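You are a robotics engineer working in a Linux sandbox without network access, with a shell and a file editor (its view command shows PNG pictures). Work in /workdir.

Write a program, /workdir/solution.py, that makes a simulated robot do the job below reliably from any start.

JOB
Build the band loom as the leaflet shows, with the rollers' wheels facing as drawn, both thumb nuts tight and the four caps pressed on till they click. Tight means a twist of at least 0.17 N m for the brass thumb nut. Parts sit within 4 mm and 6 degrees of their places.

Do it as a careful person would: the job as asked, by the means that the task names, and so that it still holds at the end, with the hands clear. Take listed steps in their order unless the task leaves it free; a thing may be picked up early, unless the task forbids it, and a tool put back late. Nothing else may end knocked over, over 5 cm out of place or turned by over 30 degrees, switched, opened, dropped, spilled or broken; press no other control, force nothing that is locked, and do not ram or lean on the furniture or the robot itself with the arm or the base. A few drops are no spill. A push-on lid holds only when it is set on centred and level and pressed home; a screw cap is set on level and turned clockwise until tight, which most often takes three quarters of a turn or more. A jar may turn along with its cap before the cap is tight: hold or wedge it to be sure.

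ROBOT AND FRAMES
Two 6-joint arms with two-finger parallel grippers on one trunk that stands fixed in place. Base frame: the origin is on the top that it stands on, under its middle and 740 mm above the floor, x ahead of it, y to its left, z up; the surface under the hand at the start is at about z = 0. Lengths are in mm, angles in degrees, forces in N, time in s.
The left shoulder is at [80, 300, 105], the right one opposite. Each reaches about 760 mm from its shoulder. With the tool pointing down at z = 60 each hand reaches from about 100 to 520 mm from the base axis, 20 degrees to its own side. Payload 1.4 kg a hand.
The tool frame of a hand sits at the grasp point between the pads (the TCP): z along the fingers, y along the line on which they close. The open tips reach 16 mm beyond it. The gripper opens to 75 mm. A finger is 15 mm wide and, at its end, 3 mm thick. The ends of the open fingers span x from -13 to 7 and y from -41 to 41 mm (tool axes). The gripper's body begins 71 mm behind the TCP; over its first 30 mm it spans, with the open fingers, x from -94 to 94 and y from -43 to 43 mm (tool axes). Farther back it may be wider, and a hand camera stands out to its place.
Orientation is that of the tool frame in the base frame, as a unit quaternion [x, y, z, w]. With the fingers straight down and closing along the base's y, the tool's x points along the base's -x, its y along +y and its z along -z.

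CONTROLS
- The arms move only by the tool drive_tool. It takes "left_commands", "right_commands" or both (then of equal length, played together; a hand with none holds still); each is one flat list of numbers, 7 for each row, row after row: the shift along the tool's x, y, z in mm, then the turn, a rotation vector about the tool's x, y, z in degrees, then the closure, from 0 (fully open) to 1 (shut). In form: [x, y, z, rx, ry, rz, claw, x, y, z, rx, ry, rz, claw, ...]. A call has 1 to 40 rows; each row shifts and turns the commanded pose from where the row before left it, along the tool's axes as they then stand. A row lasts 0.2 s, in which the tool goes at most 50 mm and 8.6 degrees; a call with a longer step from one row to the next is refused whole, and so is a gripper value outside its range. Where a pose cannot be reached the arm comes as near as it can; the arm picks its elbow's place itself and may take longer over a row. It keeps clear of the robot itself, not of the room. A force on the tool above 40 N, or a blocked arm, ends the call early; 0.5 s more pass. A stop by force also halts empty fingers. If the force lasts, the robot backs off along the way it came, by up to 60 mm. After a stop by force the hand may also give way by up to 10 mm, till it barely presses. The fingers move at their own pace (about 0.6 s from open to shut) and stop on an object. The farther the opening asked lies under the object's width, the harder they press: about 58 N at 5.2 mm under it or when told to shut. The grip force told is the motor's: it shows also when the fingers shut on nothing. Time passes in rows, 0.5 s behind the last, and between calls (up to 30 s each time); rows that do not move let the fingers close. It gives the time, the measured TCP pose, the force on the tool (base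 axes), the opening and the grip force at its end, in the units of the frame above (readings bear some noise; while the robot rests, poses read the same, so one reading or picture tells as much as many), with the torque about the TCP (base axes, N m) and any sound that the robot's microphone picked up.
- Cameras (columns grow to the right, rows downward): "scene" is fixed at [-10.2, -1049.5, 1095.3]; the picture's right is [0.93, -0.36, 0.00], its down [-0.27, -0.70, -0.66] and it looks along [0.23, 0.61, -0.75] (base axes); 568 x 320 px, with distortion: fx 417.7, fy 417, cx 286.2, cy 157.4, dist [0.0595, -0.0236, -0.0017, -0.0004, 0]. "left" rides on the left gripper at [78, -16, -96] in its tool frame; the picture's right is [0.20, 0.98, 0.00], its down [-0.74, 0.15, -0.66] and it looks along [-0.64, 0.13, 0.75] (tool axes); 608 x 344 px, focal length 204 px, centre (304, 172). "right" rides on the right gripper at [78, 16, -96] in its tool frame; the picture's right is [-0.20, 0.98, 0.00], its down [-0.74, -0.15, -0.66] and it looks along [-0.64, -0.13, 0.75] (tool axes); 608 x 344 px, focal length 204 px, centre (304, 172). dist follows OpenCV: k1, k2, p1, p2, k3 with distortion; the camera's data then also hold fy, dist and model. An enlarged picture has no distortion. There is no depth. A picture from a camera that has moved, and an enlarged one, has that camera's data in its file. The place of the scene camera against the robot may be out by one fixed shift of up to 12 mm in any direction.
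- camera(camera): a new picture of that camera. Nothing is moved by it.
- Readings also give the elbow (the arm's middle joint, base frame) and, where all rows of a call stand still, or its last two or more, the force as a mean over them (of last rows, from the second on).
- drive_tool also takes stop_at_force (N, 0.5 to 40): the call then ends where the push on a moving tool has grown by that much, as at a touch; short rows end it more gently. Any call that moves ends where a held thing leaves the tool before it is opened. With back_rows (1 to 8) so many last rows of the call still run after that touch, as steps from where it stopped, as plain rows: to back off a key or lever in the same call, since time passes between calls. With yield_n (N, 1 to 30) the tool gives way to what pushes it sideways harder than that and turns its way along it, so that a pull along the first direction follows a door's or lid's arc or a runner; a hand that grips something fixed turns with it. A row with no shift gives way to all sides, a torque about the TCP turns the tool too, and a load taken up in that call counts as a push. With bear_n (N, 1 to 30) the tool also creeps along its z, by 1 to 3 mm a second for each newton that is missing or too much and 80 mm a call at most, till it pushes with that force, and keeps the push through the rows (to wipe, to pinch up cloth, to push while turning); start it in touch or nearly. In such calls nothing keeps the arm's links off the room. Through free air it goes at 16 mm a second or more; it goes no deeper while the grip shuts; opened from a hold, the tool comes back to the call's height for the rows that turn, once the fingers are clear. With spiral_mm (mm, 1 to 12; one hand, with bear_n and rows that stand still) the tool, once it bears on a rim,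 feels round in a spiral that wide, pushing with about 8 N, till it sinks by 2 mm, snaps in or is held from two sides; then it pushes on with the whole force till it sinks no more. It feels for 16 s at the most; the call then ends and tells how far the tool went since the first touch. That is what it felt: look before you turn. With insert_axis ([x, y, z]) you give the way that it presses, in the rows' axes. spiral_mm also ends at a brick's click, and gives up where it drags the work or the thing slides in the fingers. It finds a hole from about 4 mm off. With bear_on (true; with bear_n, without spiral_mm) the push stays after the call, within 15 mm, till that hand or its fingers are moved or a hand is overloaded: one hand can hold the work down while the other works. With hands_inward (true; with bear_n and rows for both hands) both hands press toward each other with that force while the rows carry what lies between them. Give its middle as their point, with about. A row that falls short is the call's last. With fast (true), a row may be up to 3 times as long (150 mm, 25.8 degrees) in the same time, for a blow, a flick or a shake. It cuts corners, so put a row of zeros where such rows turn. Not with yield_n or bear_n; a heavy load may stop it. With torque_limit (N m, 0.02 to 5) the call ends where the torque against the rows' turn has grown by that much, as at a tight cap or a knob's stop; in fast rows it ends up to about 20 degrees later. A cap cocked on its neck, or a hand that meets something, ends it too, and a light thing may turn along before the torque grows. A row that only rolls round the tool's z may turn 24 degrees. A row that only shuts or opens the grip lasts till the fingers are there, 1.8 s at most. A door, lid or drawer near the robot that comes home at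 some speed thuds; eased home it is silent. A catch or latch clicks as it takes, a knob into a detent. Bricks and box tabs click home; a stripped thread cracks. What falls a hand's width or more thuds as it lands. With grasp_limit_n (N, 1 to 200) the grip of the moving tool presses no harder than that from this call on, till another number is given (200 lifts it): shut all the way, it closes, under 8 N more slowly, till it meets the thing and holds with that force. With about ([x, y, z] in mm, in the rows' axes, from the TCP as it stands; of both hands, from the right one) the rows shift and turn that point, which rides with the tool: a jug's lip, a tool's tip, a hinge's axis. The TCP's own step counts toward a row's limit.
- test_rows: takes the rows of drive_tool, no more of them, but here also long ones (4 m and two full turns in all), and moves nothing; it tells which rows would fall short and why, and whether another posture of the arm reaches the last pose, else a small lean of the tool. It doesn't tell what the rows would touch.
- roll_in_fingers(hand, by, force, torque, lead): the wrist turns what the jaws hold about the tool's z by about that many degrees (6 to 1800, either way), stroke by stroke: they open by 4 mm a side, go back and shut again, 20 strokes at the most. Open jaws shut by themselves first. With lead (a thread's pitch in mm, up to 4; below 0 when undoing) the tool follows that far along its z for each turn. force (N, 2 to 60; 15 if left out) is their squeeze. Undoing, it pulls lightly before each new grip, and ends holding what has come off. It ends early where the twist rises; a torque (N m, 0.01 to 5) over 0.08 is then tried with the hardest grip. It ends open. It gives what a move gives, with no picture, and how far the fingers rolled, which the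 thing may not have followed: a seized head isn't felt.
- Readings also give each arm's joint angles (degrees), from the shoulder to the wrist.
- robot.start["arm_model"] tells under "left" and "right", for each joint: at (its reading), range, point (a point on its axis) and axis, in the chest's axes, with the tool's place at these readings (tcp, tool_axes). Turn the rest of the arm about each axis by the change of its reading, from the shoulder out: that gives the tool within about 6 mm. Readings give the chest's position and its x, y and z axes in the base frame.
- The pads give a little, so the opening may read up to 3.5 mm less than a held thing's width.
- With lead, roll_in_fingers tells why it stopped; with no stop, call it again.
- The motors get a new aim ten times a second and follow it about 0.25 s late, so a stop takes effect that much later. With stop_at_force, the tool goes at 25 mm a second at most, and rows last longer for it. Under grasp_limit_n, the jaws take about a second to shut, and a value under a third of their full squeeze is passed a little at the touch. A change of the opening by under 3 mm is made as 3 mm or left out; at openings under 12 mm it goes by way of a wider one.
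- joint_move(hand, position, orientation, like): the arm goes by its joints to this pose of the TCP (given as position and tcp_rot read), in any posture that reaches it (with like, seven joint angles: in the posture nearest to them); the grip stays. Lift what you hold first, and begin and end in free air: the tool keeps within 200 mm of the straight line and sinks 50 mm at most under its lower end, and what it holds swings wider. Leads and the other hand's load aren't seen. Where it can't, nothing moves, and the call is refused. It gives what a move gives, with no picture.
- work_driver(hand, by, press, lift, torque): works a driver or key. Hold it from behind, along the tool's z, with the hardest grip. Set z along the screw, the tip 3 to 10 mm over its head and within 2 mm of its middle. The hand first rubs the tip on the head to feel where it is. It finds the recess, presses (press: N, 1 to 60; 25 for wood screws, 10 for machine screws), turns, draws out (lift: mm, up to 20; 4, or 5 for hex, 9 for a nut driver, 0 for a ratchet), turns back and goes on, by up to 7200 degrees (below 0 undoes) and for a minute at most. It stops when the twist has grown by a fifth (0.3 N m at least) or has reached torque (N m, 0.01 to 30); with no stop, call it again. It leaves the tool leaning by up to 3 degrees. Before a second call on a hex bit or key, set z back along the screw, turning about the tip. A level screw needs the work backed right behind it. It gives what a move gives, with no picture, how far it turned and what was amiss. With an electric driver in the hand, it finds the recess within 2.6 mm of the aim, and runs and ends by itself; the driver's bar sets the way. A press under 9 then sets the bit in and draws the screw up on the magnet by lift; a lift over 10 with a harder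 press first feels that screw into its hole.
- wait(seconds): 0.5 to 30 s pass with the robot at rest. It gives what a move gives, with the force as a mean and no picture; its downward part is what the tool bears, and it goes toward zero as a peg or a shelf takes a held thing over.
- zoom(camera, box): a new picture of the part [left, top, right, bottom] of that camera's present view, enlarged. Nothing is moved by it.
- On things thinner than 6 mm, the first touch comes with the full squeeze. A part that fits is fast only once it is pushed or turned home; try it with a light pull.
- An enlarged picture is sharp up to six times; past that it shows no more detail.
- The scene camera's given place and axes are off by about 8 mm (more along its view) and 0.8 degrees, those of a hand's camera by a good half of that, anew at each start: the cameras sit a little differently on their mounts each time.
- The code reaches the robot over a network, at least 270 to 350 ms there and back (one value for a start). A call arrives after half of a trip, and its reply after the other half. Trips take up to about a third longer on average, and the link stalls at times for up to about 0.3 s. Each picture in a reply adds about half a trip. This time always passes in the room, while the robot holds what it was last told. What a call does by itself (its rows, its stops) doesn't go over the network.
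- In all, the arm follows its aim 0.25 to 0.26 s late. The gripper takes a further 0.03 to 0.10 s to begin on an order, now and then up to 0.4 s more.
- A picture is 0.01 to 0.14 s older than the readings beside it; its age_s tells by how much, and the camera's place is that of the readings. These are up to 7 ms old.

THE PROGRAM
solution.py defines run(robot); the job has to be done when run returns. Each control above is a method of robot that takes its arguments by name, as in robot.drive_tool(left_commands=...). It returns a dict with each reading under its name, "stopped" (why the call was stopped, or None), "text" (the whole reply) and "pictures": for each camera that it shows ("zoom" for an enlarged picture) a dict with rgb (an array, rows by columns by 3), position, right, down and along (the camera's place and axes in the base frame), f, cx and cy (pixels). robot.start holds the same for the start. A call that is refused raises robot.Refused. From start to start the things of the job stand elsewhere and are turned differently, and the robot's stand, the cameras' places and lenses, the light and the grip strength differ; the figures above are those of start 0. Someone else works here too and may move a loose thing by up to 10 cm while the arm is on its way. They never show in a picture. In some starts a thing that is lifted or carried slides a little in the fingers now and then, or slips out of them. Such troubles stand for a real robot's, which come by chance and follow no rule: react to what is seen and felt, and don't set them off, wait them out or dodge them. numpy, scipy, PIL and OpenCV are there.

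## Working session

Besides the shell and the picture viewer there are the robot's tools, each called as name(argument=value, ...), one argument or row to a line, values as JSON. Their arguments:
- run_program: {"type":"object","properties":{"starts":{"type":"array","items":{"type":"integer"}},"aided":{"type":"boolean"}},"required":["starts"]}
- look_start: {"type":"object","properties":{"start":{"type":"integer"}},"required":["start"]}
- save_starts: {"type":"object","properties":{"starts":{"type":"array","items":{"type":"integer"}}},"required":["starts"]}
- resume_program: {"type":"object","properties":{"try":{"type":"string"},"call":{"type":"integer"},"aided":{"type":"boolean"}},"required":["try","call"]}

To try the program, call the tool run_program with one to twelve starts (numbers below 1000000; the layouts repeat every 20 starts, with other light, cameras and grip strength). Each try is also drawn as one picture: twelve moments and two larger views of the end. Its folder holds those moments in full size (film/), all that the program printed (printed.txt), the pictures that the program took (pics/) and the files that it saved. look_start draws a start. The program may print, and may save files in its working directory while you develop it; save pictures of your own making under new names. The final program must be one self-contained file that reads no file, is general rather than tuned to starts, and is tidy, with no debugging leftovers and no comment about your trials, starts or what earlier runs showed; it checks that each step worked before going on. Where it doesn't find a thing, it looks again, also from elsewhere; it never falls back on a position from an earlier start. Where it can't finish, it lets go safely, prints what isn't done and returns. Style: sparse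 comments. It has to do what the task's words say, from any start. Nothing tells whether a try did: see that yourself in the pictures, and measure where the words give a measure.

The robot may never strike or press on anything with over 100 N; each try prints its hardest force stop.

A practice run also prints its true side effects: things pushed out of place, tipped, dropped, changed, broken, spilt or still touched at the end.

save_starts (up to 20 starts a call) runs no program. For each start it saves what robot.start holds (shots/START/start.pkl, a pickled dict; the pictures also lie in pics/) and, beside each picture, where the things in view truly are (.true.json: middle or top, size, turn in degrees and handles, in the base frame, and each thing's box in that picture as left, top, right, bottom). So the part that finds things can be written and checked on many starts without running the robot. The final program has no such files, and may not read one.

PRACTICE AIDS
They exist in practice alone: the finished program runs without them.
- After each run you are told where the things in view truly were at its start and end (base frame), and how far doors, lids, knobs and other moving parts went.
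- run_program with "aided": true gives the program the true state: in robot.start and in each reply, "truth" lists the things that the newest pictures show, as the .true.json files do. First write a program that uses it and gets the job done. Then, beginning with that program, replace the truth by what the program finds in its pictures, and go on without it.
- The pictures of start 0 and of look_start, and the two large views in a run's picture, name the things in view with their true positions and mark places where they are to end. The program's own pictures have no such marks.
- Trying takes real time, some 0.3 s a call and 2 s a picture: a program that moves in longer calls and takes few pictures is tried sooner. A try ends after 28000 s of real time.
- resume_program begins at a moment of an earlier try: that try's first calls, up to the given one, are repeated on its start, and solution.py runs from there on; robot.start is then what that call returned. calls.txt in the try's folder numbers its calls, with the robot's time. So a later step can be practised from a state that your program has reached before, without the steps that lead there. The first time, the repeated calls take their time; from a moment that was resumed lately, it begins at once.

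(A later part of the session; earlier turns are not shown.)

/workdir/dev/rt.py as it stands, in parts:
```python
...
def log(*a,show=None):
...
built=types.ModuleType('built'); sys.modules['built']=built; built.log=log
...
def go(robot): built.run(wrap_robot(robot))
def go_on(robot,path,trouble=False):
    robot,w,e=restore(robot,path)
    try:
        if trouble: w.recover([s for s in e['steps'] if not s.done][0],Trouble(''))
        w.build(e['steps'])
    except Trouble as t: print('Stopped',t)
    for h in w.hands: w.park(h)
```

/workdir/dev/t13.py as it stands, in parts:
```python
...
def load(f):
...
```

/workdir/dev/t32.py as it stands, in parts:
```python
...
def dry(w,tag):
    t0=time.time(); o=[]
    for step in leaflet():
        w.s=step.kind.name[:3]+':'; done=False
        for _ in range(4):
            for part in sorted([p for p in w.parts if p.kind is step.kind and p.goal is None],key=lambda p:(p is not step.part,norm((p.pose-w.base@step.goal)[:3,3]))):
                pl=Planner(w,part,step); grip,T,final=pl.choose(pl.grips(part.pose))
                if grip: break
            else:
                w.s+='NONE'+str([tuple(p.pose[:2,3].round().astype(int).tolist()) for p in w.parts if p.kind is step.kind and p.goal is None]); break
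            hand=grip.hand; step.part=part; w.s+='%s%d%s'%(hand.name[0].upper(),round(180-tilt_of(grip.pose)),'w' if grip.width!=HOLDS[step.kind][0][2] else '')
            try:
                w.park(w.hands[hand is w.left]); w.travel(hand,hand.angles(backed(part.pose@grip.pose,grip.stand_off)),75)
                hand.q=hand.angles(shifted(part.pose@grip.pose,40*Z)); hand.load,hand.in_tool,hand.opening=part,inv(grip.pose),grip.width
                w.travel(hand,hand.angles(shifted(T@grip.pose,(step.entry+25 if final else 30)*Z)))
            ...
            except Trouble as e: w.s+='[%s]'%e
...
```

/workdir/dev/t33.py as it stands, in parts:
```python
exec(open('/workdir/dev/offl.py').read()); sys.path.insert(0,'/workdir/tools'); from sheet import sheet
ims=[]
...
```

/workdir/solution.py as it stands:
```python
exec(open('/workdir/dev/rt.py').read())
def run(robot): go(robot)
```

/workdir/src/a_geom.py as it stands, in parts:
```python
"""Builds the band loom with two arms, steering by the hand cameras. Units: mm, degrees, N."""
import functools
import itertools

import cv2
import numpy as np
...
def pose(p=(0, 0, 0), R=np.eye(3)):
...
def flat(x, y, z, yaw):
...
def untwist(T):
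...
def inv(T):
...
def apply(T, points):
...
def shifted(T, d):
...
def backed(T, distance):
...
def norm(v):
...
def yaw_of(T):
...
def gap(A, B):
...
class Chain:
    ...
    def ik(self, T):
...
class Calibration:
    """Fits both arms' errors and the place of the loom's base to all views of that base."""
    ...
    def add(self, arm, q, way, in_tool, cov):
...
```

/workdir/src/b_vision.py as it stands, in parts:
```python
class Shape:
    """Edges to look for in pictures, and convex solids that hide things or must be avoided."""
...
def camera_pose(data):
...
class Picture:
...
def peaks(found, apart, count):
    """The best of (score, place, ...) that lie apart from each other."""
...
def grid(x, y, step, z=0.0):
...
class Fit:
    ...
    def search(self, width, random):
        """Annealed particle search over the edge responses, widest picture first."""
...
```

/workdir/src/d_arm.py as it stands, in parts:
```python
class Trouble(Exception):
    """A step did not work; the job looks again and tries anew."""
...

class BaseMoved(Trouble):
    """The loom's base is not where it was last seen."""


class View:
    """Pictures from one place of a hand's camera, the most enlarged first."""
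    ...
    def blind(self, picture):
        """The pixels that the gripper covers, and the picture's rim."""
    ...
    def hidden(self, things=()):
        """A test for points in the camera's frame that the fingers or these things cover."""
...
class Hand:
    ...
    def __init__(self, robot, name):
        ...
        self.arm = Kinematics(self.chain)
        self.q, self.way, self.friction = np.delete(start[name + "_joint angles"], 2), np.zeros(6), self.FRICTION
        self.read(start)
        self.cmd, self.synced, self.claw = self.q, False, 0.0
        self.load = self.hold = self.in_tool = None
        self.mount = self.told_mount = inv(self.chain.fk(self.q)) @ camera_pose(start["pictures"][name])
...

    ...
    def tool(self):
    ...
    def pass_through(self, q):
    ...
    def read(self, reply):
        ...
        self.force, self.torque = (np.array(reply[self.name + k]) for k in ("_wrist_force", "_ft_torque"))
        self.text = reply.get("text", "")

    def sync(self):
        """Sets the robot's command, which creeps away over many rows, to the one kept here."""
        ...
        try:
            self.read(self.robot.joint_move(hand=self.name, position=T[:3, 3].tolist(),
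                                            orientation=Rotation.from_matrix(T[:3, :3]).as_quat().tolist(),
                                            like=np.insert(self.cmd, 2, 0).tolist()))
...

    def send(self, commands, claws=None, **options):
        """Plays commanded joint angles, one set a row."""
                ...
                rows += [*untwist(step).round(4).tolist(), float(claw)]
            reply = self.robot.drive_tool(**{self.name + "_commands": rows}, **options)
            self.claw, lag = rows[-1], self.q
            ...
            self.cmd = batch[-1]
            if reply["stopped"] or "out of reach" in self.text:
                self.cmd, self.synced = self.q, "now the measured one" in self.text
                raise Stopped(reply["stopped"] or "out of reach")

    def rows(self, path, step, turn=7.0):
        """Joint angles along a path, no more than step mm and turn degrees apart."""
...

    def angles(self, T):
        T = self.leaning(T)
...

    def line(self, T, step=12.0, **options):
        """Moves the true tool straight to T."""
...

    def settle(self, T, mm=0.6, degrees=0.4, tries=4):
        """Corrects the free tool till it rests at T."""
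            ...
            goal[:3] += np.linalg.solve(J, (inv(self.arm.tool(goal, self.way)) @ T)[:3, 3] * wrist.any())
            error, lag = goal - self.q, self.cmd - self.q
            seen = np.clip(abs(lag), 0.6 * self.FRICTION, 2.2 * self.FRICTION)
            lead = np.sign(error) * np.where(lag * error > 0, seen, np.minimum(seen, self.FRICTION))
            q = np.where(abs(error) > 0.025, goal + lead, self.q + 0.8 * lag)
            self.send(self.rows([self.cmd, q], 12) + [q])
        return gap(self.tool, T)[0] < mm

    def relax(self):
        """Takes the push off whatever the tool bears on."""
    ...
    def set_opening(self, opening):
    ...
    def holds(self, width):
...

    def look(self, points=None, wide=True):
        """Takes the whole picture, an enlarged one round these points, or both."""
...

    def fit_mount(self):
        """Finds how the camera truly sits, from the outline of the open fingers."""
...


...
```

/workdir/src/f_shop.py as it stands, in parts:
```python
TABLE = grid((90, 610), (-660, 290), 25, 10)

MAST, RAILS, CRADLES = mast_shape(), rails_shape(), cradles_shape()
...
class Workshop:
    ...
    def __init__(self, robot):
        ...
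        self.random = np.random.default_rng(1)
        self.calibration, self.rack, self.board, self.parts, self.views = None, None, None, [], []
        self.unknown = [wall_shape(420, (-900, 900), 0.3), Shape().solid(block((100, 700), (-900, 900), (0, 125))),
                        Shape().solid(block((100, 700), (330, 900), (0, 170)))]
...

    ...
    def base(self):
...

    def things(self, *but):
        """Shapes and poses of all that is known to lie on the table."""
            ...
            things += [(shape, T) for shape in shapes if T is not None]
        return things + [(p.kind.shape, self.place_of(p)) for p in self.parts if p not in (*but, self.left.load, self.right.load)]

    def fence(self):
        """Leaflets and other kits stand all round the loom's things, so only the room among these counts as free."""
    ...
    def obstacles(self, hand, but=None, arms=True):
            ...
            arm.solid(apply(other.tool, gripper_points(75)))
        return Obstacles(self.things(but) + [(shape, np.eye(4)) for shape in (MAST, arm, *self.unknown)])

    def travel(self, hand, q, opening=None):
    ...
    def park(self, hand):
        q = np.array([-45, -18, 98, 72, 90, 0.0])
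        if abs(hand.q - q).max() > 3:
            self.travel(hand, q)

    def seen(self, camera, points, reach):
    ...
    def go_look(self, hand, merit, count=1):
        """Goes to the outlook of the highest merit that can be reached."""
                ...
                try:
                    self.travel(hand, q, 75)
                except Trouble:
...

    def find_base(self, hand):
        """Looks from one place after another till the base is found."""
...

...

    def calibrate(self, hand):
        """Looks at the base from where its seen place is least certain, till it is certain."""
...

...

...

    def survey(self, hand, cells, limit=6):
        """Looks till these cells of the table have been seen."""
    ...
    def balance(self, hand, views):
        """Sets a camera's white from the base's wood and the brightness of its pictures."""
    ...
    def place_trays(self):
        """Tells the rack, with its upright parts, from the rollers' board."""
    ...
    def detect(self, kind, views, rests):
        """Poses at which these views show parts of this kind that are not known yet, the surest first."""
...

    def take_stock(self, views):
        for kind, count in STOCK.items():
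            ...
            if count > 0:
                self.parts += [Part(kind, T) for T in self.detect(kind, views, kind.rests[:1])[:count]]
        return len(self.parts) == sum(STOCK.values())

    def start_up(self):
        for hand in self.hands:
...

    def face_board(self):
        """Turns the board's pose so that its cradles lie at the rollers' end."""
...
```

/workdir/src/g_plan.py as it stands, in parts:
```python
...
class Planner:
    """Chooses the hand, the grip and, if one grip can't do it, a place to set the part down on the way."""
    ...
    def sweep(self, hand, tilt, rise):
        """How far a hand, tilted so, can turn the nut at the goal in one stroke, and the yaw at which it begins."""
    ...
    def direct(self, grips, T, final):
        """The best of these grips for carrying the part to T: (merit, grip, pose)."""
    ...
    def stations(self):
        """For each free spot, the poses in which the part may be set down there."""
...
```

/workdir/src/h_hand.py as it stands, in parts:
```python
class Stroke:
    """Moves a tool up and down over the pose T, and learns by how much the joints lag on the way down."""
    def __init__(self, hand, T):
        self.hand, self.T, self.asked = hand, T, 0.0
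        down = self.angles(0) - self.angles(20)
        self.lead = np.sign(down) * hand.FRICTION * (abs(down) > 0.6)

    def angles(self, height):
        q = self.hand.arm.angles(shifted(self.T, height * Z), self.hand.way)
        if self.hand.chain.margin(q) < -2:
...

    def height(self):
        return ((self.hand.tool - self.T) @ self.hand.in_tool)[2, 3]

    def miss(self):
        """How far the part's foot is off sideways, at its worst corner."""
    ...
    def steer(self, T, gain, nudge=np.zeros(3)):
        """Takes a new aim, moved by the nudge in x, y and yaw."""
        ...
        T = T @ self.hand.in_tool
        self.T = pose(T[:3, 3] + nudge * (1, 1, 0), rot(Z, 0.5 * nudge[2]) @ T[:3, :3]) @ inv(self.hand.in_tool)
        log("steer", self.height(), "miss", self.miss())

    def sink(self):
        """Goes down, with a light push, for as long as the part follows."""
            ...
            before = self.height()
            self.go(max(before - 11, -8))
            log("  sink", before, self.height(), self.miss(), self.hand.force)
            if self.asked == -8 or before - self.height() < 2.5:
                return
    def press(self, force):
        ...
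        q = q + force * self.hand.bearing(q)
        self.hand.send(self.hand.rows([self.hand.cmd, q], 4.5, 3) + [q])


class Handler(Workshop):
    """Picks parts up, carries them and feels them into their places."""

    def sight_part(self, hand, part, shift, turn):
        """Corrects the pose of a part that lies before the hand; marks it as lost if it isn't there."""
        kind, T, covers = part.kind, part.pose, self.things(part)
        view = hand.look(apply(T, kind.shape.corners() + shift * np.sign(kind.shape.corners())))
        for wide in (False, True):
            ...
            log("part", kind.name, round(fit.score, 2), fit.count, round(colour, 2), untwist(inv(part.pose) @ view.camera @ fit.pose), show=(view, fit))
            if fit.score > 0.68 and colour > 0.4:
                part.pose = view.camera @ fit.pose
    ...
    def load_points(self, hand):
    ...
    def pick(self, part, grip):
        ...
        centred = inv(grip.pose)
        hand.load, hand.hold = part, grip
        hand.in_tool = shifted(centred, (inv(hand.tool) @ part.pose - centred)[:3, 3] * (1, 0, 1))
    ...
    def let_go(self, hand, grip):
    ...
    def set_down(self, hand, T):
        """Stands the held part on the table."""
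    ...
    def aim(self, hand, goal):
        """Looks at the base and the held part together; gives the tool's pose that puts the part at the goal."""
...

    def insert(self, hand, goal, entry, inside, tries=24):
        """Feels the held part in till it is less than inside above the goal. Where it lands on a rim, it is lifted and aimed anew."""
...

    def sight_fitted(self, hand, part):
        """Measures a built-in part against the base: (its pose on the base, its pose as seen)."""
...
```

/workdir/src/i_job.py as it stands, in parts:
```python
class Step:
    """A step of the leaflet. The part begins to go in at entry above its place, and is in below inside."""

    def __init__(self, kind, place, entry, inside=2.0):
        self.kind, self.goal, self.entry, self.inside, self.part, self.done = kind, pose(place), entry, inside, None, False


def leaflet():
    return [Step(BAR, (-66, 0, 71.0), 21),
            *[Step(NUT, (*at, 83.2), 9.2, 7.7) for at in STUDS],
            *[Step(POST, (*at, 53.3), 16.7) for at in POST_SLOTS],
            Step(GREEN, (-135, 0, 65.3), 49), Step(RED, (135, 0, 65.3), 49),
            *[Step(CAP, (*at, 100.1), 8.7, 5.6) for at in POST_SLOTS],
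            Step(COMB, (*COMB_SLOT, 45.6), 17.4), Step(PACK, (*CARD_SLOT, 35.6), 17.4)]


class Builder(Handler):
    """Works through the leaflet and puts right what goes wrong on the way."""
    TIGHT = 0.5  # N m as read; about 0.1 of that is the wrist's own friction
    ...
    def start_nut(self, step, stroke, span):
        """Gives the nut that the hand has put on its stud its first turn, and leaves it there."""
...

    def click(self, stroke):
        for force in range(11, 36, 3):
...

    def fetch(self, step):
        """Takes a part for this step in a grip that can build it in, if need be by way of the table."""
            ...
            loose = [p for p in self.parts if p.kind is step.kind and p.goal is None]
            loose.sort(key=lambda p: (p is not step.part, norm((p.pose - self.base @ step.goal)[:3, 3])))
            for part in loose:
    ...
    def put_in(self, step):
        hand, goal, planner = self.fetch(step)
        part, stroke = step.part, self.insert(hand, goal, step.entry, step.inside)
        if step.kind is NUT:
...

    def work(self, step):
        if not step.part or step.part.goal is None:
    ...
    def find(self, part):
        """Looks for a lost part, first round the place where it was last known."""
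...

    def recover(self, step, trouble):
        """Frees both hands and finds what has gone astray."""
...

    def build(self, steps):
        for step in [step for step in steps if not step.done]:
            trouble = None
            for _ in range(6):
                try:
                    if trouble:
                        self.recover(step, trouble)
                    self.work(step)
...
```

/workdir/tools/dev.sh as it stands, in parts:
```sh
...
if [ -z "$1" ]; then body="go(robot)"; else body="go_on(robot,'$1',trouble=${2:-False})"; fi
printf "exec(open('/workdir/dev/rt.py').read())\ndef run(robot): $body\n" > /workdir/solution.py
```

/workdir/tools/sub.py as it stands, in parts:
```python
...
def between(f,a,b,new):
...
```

```bash
cd /workdir && cat > /tmp/e3.py <<'EOF'
import sys; sys.path.insert(0,'/workdir/tools'); from sub import *
# --- arm
sub('d_arm.py','''        self.read(start)
        self.cmd, self.synced, self.claw = self.q, False, 0.0
''','''        self.clicked = False
        self.read(start)
        self.cmd, self.synced, self.claw = self.q, False, 0.0
''')
sub('d_arm.py','''        self.text = reply.get("text", "")

''','''
    def call(self, control, **arguments):
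        """Calls the robot and listens for a cap's click."""
        try:
            reply = getattr(self.robot, control)(**arguments)
        except self.robot.Refused as refusal:
            raise Refusal(str(refusal)) from None
        self.clicked |= bool(re.search(r"heard:.*(snap|click)", reply["text"]))
        return reply

''')
sub('a_geom.py','import itertools\n','import itertools\nimport re\n')
sub('d_arm.py','''class BaseMoved''','''class Refusal(Trouble):
    """The robot did not take a call."""


class BaseMoved''')
between('d_arm.py','        try:\n            self.read(self.robot.joint_move','    def send(','''        with contextlib.suppress(Refusal):
            self.read(self.call("joint_move", hand=self.name, position=T[:3, 3].tolist(), like=np.insert(self.cmd, 2, 0).tolist(),
                                orientation=Rotation.from_matrix(T[:3, :3]).as_quat().tolist()))
            self.synced = True

''')
sub('a_geom.py','import functools\n','import contextlib\nimport functools\n')
sub('d_arm.py','self.robot.drive_tool(**{','self.call("drive_tool", **{')
sub('d_arm.py','"out of reach" in self.text','"out of reach" in reply["text"]')
sub('d_arm.py','"now the measured one" in self.text','"now the measured one" in reply["text"]')
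sub('d_arm.py','''            error, lag = goal - self.q, self.cmd - self.q
            seen = np.clip(abs(lag), 0.6 * self.FRICTION, 2.2 * self.FRICTION)
            lead = np.sign(error) * np.where(lag * error > 0, seen, np.minimum(seen, self.FRICTION))
            q = np.where(abs(error) > 0.025, goal + lead, self.q + 0.8 * lag)
''','''            q = goal + self.lead_to(goal)
''')
sub('d_arm.py','''    def settle(self''','''    def lead_to(self, goal):
        """How far the commands must lie beyond these angles to bring the resting joints there."""
        error, lag = goal - self.q, self.cmd - self.q
        seen = np.clip(abs(lag), 0.6 * self.FRICTION, 2.2 * self.FRICTION)
        lead = np.sign(error) * np.where(lag * error > 0, seen, np.minimum(seen, self.FRICTION))
        return np.where(abs(error) > 0.025, lead, 0.8 * lag - error)

    def settle(self''')
between('d_arm.py','    def look(self','    def fit_mount','''    def frame(self, points):
        """The box of the camera's picture round these points, if that is worth enlarging."""
        P = apply(inv(self.tool @ self.mount), points)
        pixels = P[:, :2] / np.maximum(P[:, 2:], 10) * FOCAL + PICTURE / 2
        low, high = np.clip(pixels.min(0), 0, PICTURE), np.clip(pixels.max(0), 0, PICTURE)
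        size = PICTURE * np.clip(((high - low + 16) / PICTURE).max(), 0.2, 1)
        corner = np.clip((low + high - size) / 2, 0, PICTURE - size)
        return [int(v) for v in (*corner, *(corner + size))] if size[0] < 0.8 * PICTURE[0] else None

    def look(self, points=None):
        """Takes the whole picture and an enlarged one round these points; anew if the hand moved in between."""
        box = None if points is None else self.frame(points)
        for _ in range(3):
            data = [self.call("zoom", camera=self.name, box=box)["pictures"]["zoom"]] if box else []
            data.append(self.call("camera", camera=self.name)["pictures"][self.name])
            if gap(camera_pose(data[0]), camera_pose(data[-1]))[0] < 0.5:
                break
        q = self.chain.ik(camera_pose(data[-1]) @ inv(self.told_mount))
        if q is not None and abs(q - self.q).max() < 5:
            self.pass_through(q)
        return View(self, [Picture(d) for d in data])

''')
sub('d_arm.py',', self.way, self.friction = np.delete(start[name + "_joint angles"], 2), np.zeros(6), self.FRICTION',', self.way = np.delete(start[name + "_joint angles"], 2), np.zeros(6)')
s=open('/workdir/src/d_arm.py').read(); open('/workdir/src/d_arm.py','w').write(s.replace('self.friction','self.FRICTION'))
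# --- shop
between('f_shop.py','    def find_base','    def calibrate','''    def fit_base(self, view, T, shift, turn, tip=0.5):
        """Fits the base, with the posts that stand in it, starting from the pose T."""
        hand, loom, covers = view.hand, Shape(rounding=0.2).add(BASE, np.eye(4)), self.things(BASE, *self.built())
        for part in self.built():
            if part.kind is POST:
                loom.add(part.kind.shape, part.goal)
            else:
                covers.append((part.kind.shape, T @ part.goal))
        if hand.load:
            covers.append((hand.load.kind.shape, hand.tool @ hand.in_tool))
        return Fit(view.pictures, loom, inv(view.camera) @ T, np.diag([shift, shift, 6 * tip, tip, tip, turn]), view.hidden(covers))

    def find_base(self, hand):
        """Looks from one place after another till the base is found."""
        area, places = grid((200, 440), (-330, 120), 30, DECK), grid((150, 500), (-340, 130), 8)
        for _ in range(6):
            self.go_look(hand, lambda q, camera: self.seen(camera, area, 430).mean())
            view = hand.look()
            picture, camera, tip = view.pictures[0], view.camera, 0.7 if self.calibration else 2.5
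            found = picture.sweep(camera, BASE, np.eye(4), places, np.arange(0, 360, 4), 4, view.blind(picture))
            fits = [self.fit_base(view, flat(*place, yaw + turn), 9, 3, tip) for _, place, yaw in peaks(found, 14, 5) for turn in (0, 180)]
            best = max(fits, key=lambda fit: fit.score * (fit.count > 200))
            best = self.fit_base(view, camera @ best.pose, 4, 1, 0.8)
            log("base", hand.name, round(best.score, 2), best.count, [round(f.score, 2) for f in fits])
            if best.score > 0.78 and best.count > 200:
                T = camera @ best.pose
                T = flat(*T[:2, 3], 0, yaw_of(T))
                if self.calibration:
                    self.calibration.base = T
                else:
                    self.calibration = Calibration([h.arm for h in self.hands], T)
                    self.calibration.add(hand.arm, view.q, view.way, hand.mount @ best.pose, best.cov)
                return
        raise BaseMoved("the loom's base was not found")

    def sight_base(self, view):
        """Gives the base's pose as this view shows it, and follows the base, which slides easily."""
        for shift, turn, least in ((4, 1.2, 0.8), (14, 5, 0.8), (2, 0.6, 0.62)):
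            fit = self.fit_base(view, self.base, shift, turn)
            log("sight", view.hand.name, round(fit.score, 2), fit.count, untwist(inv(self.base) @ view.camera @ fit.pose), show=(view, fit))
            if fit.score > least and fit.count > 60:
                seen = view.camera @ fit.pose
                self.calibration.base = flat(*seen[:2, 3], 0, yaw_of(seen))
                return seen
        raise BaseMoved("the base is not where it was")

''')
sub('f_shop.py','''    def things(self''','''    def built(self):
        return [part for part in self.parts if part.goal is not None]

    def things(self''')
sub('f_shop.py','''if p not in (*but, self.left.load, self.right.load)]''','''if p not in (*but, self.left.load, self.right.load) and not p.lost]''')
sub('f_shop.py','''[(shape, np.eye(4)) for shape in (MAST, arm, *self.unknown)])''','''[(MAST, self.mast)] + [(shape, np.eye(4)) for shape in (arm, *self.unknown)])''')
sub('f_shop.py','''        self.calibration, self.rack, self.board, self.parts, self.views = None, None, None, [], []
''','''        self.calibration = self.rack = self.board = None
        self.mast, self.parts, self.views = np.eye(4), [], []
''')
sub('f_shop.py','self.travel(hand, q, 75)','self.travel(hand, q, None if hand.load else 75)')
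between('f_shop.py','    def start_up','    def face_board','''    def place_mast(self):
        """Finds the robot's trunk among the places that the arms measure."""
        fits = [(Fit(view.pictures, MAST, inv(view.camera), np.diag([14, 14, 2, 0.3, 0.3, 0.01]), view.hidden()), view) for view in self.views]
        fit, view = max(fits, key=lambda v: v[0].count * (v[0].score > 0.9))
        if fit.score > 0.9 and fit.count > 16:
            self.mast = flat(*(view.camera @ fit.pose)[:2, 3], 0, 0)

    def look_round(self, hand, views):
        """Looks at what these views have left unseen of the hand's side of the table."""
        cells = TABLE[(TABLE[:, 1] + 40) * hand.side > -30]
        for view in views:
            cells = cells[~self.seen(view.camera, cells, 440)]
        self.views += views + self.survey(hand, cells)[0]
        self.park(hand)

    def start_up(self):
        for hand in self.hands:
            self.park(hand)
            for _ in range(4):
                if hand.fit_mount():
                    break
                self.go_look(hand, lambda q, camera: 1 + self.random.random())
            self.park(hand)
        self.find_base(self.right)
        for hand in (self.right, self.left):
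            views = self.calibrate(hand)
            self.balance(hand, views)
            self.look_round(hand, views)
        for _ in range(2):
            if (self.rack is not None or self.place_trays()) and self.take_stock():
                break
            for hand in self.hands:
                self.look_round(hand, [])
        if self.rack is None and not self.place_trays():
            raise Trouble("the parts rack and board were not found")
        self.take_stock()
        self.face_board()
        self.place_mast()
        self.fence()

''')
sub('f_shop.py','def take_stock(self, views):','def take_stock(self):')
sub('f_shop.py','self.detect(kind, views, kind.rests[:1])','self.detect(kind, self.views, kind.rests[:1])')
# --- hand
between('h_hand.py','        down = self.angles(0)','    def angles','''        down = self.angles(0) - self.angles(20)
        self.moving = abs(down) > 0.6
        self.lead = np.sign(down) * hand.FRICTION * self.moving

''')
sub('h_hand.py','''    def height(self):
        return ((self.hand.tool - self.T) @ self.hand.in_tool)[2, 3]
''','''    def offset(self):
        return ((self.hand.tool - self.T) @ self.hand.in_tool)[:3, 3]

    def height(self):
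        return self.offset()[2]
''')
sub('h_hand.py','''@ inv(self.hand.in_tool)
        log("steer"''','''@ inv(self.hand.in_tool)
        self.lead = np.where(self.moving, self.lead, self.hand.lead_to(self.angles(self.asked)))
        log("steer"''')
sub('h_hand.py','def sink(self):','def sink(self, depth):')
sub('h_hand.py','max(before - 11, -8)','max(before - 11, -depth)')
sub('h_hand.py','self.asked == -8','self.asked == -depth')
sub('h_hand.py','''        self.hand.send(self.hand.rows([self.hand.cmd, q], 4.5, 3) + [q])
''','''        self.hand.send(self.hand.rows([self.hand.cmd, q], 4.5, 3) + [q])

    def click(self, most):
        """Presses harder and harder, and eases off again, till a click is heard."""
        for force in (*range(11, most, 3), 8):
            if not self.hand.clicked:
                self.press(force)
                log("  press", force, self.hand.force, self.hand.clicked)
        return self.hand.clicked
''')
sub('h_hand.py','if fit.score > 0.68 and colour > 0.4:','if fit.score > 0.68 and colour > 0.4 or fit.score > 0.92 and fit.count > 40:')
between('h_hand.py','    def insert','    def sight_fitted','''    def insert(self, hand, goal, step):
        """Feels the held part in. Where it lands on a rim, it is lifted and aimed anew, away from the side that it landed on."""
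        self.travel(hand, hand.angles(shifted(self.base @ goal @ inv(hand.in_tool), (step.entry + 25) * Z)))
        hand.sync()
        stroke, level, bias, presses = Stroke(hand, self.aim(hand, goal)), step.entry, np.zeros(3), 0
        for k in range(24):
            nudge = bias + self.random.normal(size=3) * np.clip(0.12 * (k - 3), 0, 0.8)
            stroke.go(*level + np.array((18, 6) if level > step.entry - 3 else (8, 4)))
            stroke.steer(self.aim(hand, goal), 0.8 if k < 2 else 0.5, nudge)
            if stroke.miss() > 1.5 + norm(nudge[:2]) and k % 4 < 3:
                continue
            stroke.sink(step.depth)
            stroke.T = self.aim(hand, goal)
            level = min(stroke.height(), step.entry)
            bias = np.clip(0.8 * bias - 0.4 * stroke.offset() * (1, 1, 0), -1, 1)
            log("sunk", level, bias)
            if level < step.inside:
                presses += 1
                if step.kind is not CAP or stroke.click(min(21 + 3 * presses, 36)):
                    return stroke
        raise Trouble(f"the {hand.load.kind.name} does not go in")

''')
sub('h_hand.py','hand.load, hand.hold = part, grip','hand.load, hand.hold, hand.clicked = part, grip, False')
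# --- job
between('i_job.py','class Step','class Builder','''class Step:
    """A step of the leaflet. The part begins to go in at entry above its place, is in below inside, and is aimed depth under it."""

    def __init__(self, kind, place, entry, inside=2.5, depth=8):
        self.kind, self.goal, self.entry, self.inside, self.depth = kind, pose(place), entry, inside, depth
        self.part, self.done = None, False


def leaflet():
    return [Step(BAR, (-66, 0, 70.7), 21),
            *[Step(NUT, (*at, 83.2), 9.2, 7.7, 2) for at in STUDS],
            *[Step(POST, (*at, 53.3), 16.7) for at in POST_SLOTS],
            Step(GREEN, (-135, 0, 65.3), 49, 4), Step(RED, (135, 0, 65.3), 49, 4),
            *[Step(CAP, (*at, 100.1), 8.7, 5.6, 2) for at in POST_SLOTS],
            Step(COMB, (*COMB_SLOT, 45.6), 17.4), Step(PACK, (*CARD_SLOT, 35.6), 17.4)]


''')
between('i_job.py','    def click(','    def fetch','')
sub('i_job.py','norm((p.pose - self.base @ step.goal)[:3, 3])))','apply(inv(self.base), p.pose[:3, 3])[0]))')
between('i_job.py','        part, stroke = step.part, self.insert','    def work','''        part, stroke = step.part, self.insert(hand, goal, step)
        if step.kind is NUT:
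            tilt = 8 * round(np.degrees(np.arcsin(hand.hold.pose[2, 0])) / 8)
            return self.start_nut(step, stroke, planner.sweep(hand, tilt, planner.rise)[0])
        part.goal = goal
        self.let_go(hand, hand.hold)
        measured, seen = self.sight_fitted(hand, part)
        if step.kind is not CAP and (norm((measured - goal)[:3, 3]) > 3.2 or gap(measured, goal)[1] > 4.5):
            part.pose, part.goal = seen, None
            raise Trouble(f"the {part.kind.name} does not sit right")

''')
between('i_job.py','    def recover','    def build','''    def free_hand(self, hand):
        """Draws a hand clear. It keeps hold only of a part that is still loose."""
        part = hand.load
        if part and part.kind is CAP and hand.clicked:
            part.goal = self.step.goal
        if part and part.goal is None and not hand.holds(hand.hold.width):
            part.pose, part.lost, hand.load = hand.tool @ hand.in_tool, True, None
        hand.relax()
        if hand.load and part.goal is None:
            hand.line(shifted(hand.tool, np.clip(135 - self.load_points(hand)[:, 2].min(), 10, 60) * Z))
        elif hand.tool[2, 3] < 150 and abs(hand.q - PARKED).max() > 3:
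            hand.load = None
            hand.set_opening(min(75, hand.opening + 16) if hand.claw == 1 else hand.opening)
            hand.line(backed(hand.tool, 30))

    def put_away(self, hand):
        planner = Planner(self, hand.load, self.step)
        places = (planner.direct([hand.hold], T, False)[2] for poses in planner.stations() for T in poses)
        self.set_down(hand, next((T for T in places if T is not None), hand.load.pose))

    def recover(self, trouble):
        """Frees both hands and finds what has gone astray."""
        for hand in self.hands:
            self.free_hand(hand)
        if isinstance(trouble, BaseMoved):
            hand = self.left if self.left.load else self.right
            self.park(self.hands[hand is self.left])
            self.find_base(hand)
        for hand in self.hands:
            if hand.load:
                self.put_away(hand)
        for part in [p for p in self.parts if p.lost]:
            self.find(part)

''')
sub('i_job.py','''            trouble = None
''','''            self.step, trouble = step, None
''')
sub('i_job.py','self.recover(step, trouble)','self.recover(trouble)')
sub('f_shop.py','''        q = np.array([-45, -18, 98, 72, 90, 0.0])
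        if abs(hand.q - q).max() > 3:
            self.travel(hand, q)
''','''        if abs(hand.q - PARKED).max() > 3:
            self.travel(hand, PARKED)
''')
sub('f_shop.py','TABLE = grid','PARKED = np.array([-45, -18, 98, 72, 90, 0.0])\nTABLE = grid')
sub('/workdir/dev/rt.py',"w.recover([s for s in e['steps'] if not s.done][0],Trouble(''))","w.step=[s for s in e['steps'] if not s.done][0]; w.recover(Trouble(''))")
sub('/workdir/dev/t32.py','norm((p.pose-w.base@step.goal)[:3,3])','apply(inv(w.base),p.pose[:3,3])[0]')
EOF
python3 /tmp/e3.py; export OMP_NUM_THREADS=1; (SEED=1 python3 dev/t32.py 0 1 4 5 7 8 9 10 15 > /tmp/a.txt 2>&1 & SEED=2 python3 dev/t32.py 8 11 13 14 15 16 17 19 > /tmp/b.txt 2>&1; wait); cat /tmp/a.txt /tmp/b.txt
```

```text
0 5s bar:R0 nut:R0(r200) nut:R32(r200) pos:R24 pos:L8 pos:R8 pos:R16 gre:R9 red:R1 cap:R16 cap:R8 cap:R0w>R0~ cap:R16 com:R40 car:L0>R0
1 6s bar:R8 nut:R8(r170) nut:R0(r200) pos:L16 pos:L8 pos:R16 pos:L0>R0 gre:R24 red:R8 cap:R24 cap:R16 cap:R8 cap:R1 com:R40 car:L0>R8
4 5s bar:R0 nut:R16(r200) nut:R0(r200) pos:L24 pos:L16 pos:R16 pos:R24 gre:R15 red:R9 cap:R16 cap:R8 cap:R0 cap:R0 com:R48 car:L0>R0
5 7s bar:R16 nut:L16(l200) nut:R16(l200) pos:L0 pos:L0 pos:L32 pos:L16 gre:R0>L8 red:R7 cap:L8w cap:L8 cap:R16 cap:R15 com:L16 car:L8
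7 5s bar:R0 nut:R0(r200) nut:R0(r200) pos:L8 pos:L8 pos:R16 pos:R8 gre:R1 red:R9 cap:R24 cap:R0 cap:R0 cap:R0 com:R32 car:L0>R8
8 5s bar:R0 nut:R0(r200) nut:R0(r200) pos:L8 pos:L0 pos:R0 pos:R0 gre:R9 red:R8 cap:R8 cap:R8 cap:R0 cap:R0 com:R8 car:L8>R0
9 3s bar:R8 nut:R8(r190) nut:R0(l200) pos:L8 pos:L8 pos:R24 pos:L40 gre:R24 red:R8 cap:R24 cap:R16 cap:R9 cap:R8 com:L48 car:L16
10 4s bar:R0 nut:R24(r200) nut:R0(r200) pos:R16 pos:L8 pos:R8 pos:R8 gre:R8 red:R7 cap:R16 cap:R16 cap:R0 cap:R0 com:R24 car:L0>R0
15 5s bar:R8 nut:R0(r200) nut:R0(r200) pos:L8 pos:L8 pos:R16 pos:L40 gre:R15 red:R8 cap:R8 cap:R8 cap:R16 cap:R24w com:R32 car:L16
8 6s bar:R0 nut:R0(r200) nut:R0(r200) pos:L8 pos:L8 pos:R8 pos:R0w gre:R9 red:R8 cap:R8 cap:R0 cap:R0 cap:R23w com:R16 car:L8>R8
11 6s bar:R9 nut:R8(r200) nut:R0(r200) pos:L8 pos:L8 pos:L0>R0 pos:L40 gre:R18 red:R9 cap:R24w cap:R16 cap:R0 cap:R0 com:L48 car:L16
13 5s bar:R8 nut:R24(r170) nut:R0(r200) pos:L8 pos:L8 pos:R16 pos:L40 gre:R24 red:R8 cap:R24w cap:R16 cap:R8 cap:R8 com:L40 car:L16
14 5s bar:R9 nut:R16(l200) nut:R0(l200) pos:L0 pos:L0 pos:L0>R0 pos:L32 gre:R25 red:R8 cap:R32 cap:L0 cap:R0 cap:R32 com:L32 car:L8
15 5s bar:R8 nut:R0(r200) nut:R0(r200) pos:L0 pos:L0 pos:R16w pos:R8 gre:R7 red:R8 cap:R8 cap:R8 cap:R16 cap:R0 com:R32 car:L16
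16 7s bar:R0 nut:R0(r200) nut:R0(r200) pos:L8 pos:L8 pos:R8 pos:R8 gre:R7 red:R8 cap:R8 cap:R0 cap:R0 cap:R16~ com:R24 car:L24
17 5s bar:R8 nut:R0(r200) nut:R0(r200) pos:L16 pos:L8 pos:R8 pos:R16 gre:R8 red:R8 cap:R24 cap:R8 cap:R0 cap:NONE[(462, -26)] com:R32 car:L0>R8
19 6s bar:R0 nut:R0(r200) nut:R0(r200) pos:L16 pos:L8 pos:R8 pos:R8 gre:R7 red:R8 cap:R0>R16~ cap:R0 cap:R16 cap:R0 com:R24 car:L0>R8
```

```bash
cd /workdir && ls && wc -l src/*.py && cat tools/dev.sh
```

```text
dev
pics
runs
shots
solution.py
src
start0
tools
view
  222 src/a_geom.py
  299 src/b_vision.py
  129 src/c_parts.py
  313 src/d_arm.py
  122 src/e_find.py
  303 src/f_shop.py
  156 src/g_plan.py
  195 src/h_hand.py
  203 src/i_job.py
 1942 total
#!/bin/bash
# dev.sh            -> whole job with logging;  dev.sh RUN/cN [True] -> go on from a checkpoint
if [ -z "$1" ]; then body="go(robot)"; else body="go_on(robot,'$1',trouble=${2:-False})"; fi
printf "exec(open('/workdir/dev/rt.py').read())\ndef run(robot): $body\n" > /workdir/solution.py
```

```bash
cd /workdir && cat src/i_job.py
```

```text
class Step:
    """A step of the leaflet. The part begins to go in at entry above its place, is in below inside, and is aimed depth under it."""

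    def __init__(self, kind, place, entry, inside=2.5, depth=8):
        self.kind, self.goal, self.entry, self.inside, self.depth = kind, pose(place), entry, inside, depth
        self.part, self.done = None, False


def leaflet():
    return [Step(BAR, (-66, 0, 70.7), 21),
            *[Step(NUT, (*at, 83.2), 9.2, 7.7, 2) for at in STUDS],
            *[Step(POST, (*at, 53.3), 16.7) for at in POST_SLOTS],
            Step(GREEN, (-135, 0, 65.3), 49, 4), Step(RED, (135, 0, 65.3), 49, 4),
            *[Step(CAP, (*at, 100.1), 8.7, 5.6, 2) for at in POST_SLOTS],
            Step(COMB, (*COMB_SLOT, 45.6), 17.4), Step(PACK, (*CARD_SLOT, 35.6), 17.4)]


class Builder(Handler):
    """Works through the leaflet and puts right what goes wrong on the way."""
    TIGHT = 0.5  # N m as read; about 0.1 of that is the wrist's own friction

    def turn(self, hand, T, axis, first, last, **options):
        """Swings the tool clockwise about an upright axis; it is at T where the angle is zero."""
        angles = np.linspace(first, last, 1 + int(np.ceil(abs(last - first) / 7)))[1:]
        hand.follow([hand.angles(flat(*axis, -a) @ pose(-axis) @ T) for a in angles], turn=7.8, **options)

    def screw_stroke(self, hand, T, axis, span, seating):
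        """One stroke on the held nut: (how far it turned, whether it is tight). The push keeps the base from turning along."""
        turned = 0
        if not seating:
            try:
                self.turn(hand, T, axis, 0, span, push=3, torque_limit=0.35)
                return span, False
            except Stopped as stop:
                log("stop", stop)
                return np.clip(wrap(yaw_of(T @ inv(hand.tool)) - span / 2) + span / 2, 0, span), False
        while turned < span:
            turned += 10
            self.turn(hand, T, axis, turned - 10, turned, push=13)
            log("  twist", turned, hand.torque, (hand.cmd - hand.q)[5], hand.force)
            if hand.torque[2] > self.TIGHT and (hand.cmd - hand.q)[5] * hand.side < -2.2:
                return turned, True
        return turned, False

    def start_nut(self, step, stroke, span):
        """Gives the nut that the hand has put on its stud its first turn, and leaves it there."""
        hand, part = stroke.hand, step.part
        part.goal = shifted(step.goal, stroke.height() * Z)
        self.screw_stroke(hand, shifted(stroke.T, stroke.height() * Z), (stroke.T @ hand.in_tool)[:3, 3], span, False)
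        self.let_go(hand, hand.hold)

    def screw(self, step):
        """Turns the nut down its stud till it is tight."""
        part, heights, turned = step.part, [], np.inf
        grip, span, yaw = Planner(self, part, step).turning_grip(self.hands)
        log("turning", grip.hand.name, 180 - tilt_of(grip.pose), span, yaw)
        if span < 30:
            raise Trouble("the nut is out of reach")
        hand, T = grip.hand, flat(*self.place_of(part)[:3, 3], yaw) @ grip.pose
        self.park(self.hands[hand is self.left])
        self.travel(hand, hand.angles(backed(T, grip.stand_off)), 44)
        self.sight_fitted(hand, part)
        hand.line(shifted(flat(*self.place_of(part)[:3, 3], yaw) @ grip.pose, 5 * Z))
        for _ in range(4500 // span):
            hand.sync()
            measured, seen = self.sight_fitted(hand, part)
            heights.append(measured[2, 3] - step.goal[2, 3])
            if norm((measured - step.goal)[:2, 3]) > 3 or len(heights) * span > 900 and heights[-1] > 5.6:
                part.pose, part.goal = seen, None
                raise Trouble("the nut has not taken the thread")
            part.goal, axis = shifted(step.goal, heights[-1] * Z), seen[:3, 3]
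            T = flat(*axis, yaw) @ grip.pose
            hand.settle(T, 1.2, 1.0, 3)
            hand.set_opening(0)
            if not hand.holds(25):
                raise Trouble("the fingers missed the nut")
            turned, tight = self.screw_stroke(hand, T, axis, span, heights[-1] < (1.8 if turned < span else span / 360 + 0.2))
            if tight:
                return self.let_go(hand, grip)
            hand.relax()
            hand.set_opening(44)
            self.turn(hand, shifted(T, 5 * Z), axis, turned, 0)
        raise Trouble("the nut does not get tight")

    def fetch(self, step):
        """Takes a part for this step in a grip that can build it in, if need be by way of the table."""
        for _ in range(4):
            loose = [p for p in self.parts if p.kind is step.kind and p.goal is None]
            loose.sort(key=lambda p: (p is not step.part, apply(inv(self.base), p.pose[:3, 3])[0]))
            for part in loose:
                planner = Planner(self, part, step)
                grip, T, final = planner.choose(planner.grips(part.pose))
                if grip:
                    break
            else:
                raise Trouble(f"no {step.kind.name} is within reach")
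            step.part, goal = part, inv(self.base) @ T
            self.pick(part, grip)
            if final:
                return grip.hand, goal, planner
            self.set_down(grip.hand, T)
        raise Trouble(f"no good grip on the {step.kind.name}")

    def put_in(self, step):
        hand, goal, planner = self.fetch(step)
        part, stroke = step.part, self.insert(hand, goal, step)
        if step.kind is NUT:
            tilt = 8 * round(np.degrees(np.arcsin(hand.hold.pose[2, 0])) / 8)
            return self.start_nut(step, stroke, planner.sweep(hand, tilt, planner.rise)[0])
        part.goal = goal
        self.let_go(hand, hand.hold)
        measured, seen = self.sight_fitted(hand, part)
        if step.kind is not CAP and (norm((measured - goal)[:3, 3]) > 3.2 or gap(measured, goal)[1] > 4.5):
            part.pose, part.goal = seen, None
            raise Trouble(f"the {part.kind.name} does not sit right")

    def work(self, step):
        if not step.part or step.part.goal is None:
            self.put_in(step)
        if step.kind is NUT:
            self.screw(step)
        step.done = True

    def find(self, part):
        """Looks for a lost part, first round the place where it was last known."""
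        self.parts.remove(part)
        for radius in (130, 260, 900):
            cells = TABLE[norm((TABLE - part.pose[:3, 3])[:, :2]) < radius]
            for hand in sorted(self.hands, key=lambda hand: -hand.side * (part.pose[1, 3] + 40)):
                self.park(self.hands[hand is self.left])
                views, cells = self.survey(hand, cells, 4)
                found = self.detect(part.kind, views, part.kind.rests)
                if found:
                    part.pose, part.lost = found[0], False
                    return self.parts.append(part)
        self.parts.append(part)
        raise Trouble(f"the {part.kind.name} is lost")

    def free_hand(self, hand):
        """Draws a hand clear. It keeps hold only of a part that is still loose."""
        part = hand.load
        if part and part.kind is CAP and hand.clicked:
            part.goal = self.step.goal
        if part and part.goal is None and not hand.holds(hand.hold.width):
            part.pose, part.lost, hand.load = hand.tool @ hand.in_tool, True, None
        hand.relax()
        if hand.load and part.goal is None:
            hand.line(shifted(hand.tool, np.clip(135 - self.load_points(hand)[:, 2].min(), 10, 60) * Z))
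        elif hand.tool[2, 3] < 150 and abs(hand.q - PARKED).max() > 3:
            hand.load = None
            hand.set_opening(min(75, hand.opening + 16) if hand.claw == 1 else hand.opening)
            hand.line(backed(hand.tool, 30))

    def put_away(self, hand):
        planner = Planner(self, hand.load, self.step)
        places = (planner.direct([hand.hold], T, False)[2] for poses in planner.stations() for T in poses)
        self.set_down(hand, next((T for T in places if T is not None), hand.load.pose))

    def recover(self, trouble):
        """Frees both hands and finds what has gone astray."""
        for hand in self.hands:
            self.free_hand(hand)
        if isinstance(trouble, BaseMoved):
            hand = self.left if self.left.load else self.right
            self.park(self.hands[hand is self.left])
            self.find_base(hand)
        for hand in self.hands:
            if hand.load:
                self.put_away(hand)
        for part in [p for p in self.parts if p.lost]:
            self.find(part)

    def build(self, steps):
        for step in [step for step in steps if not step.done]:
            self.step, trouble = step, None
            for _ in range(6):
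                try:
                    if trouble:
                        self.recover(trouble)
                    self.work(step)
                    log("DONE", step.kind.name)
                    log("checkpoint", self, steps)
                    break
                except Trouble as error:
                    log("TROUBLE", error)
                    log("checkpoint", self, steps)
                    trouble = error
            else:
                raise trouble


def run(robot):
    builder, steps = Builder(robot), leaflet()
    try:
        builder.start_up()
        log("checkpoint", builder, steps)
        builder.build(steps)
    except Trouble as trouble:
        print("Stopped:", trouble)
    for hand in builder.hands:
        builder.park(hand)
    missing = [step.kind.name for step in steps if not step.done]
    print("Not done: " + ", ".join(missing) if missing else "The loom is built.")
```

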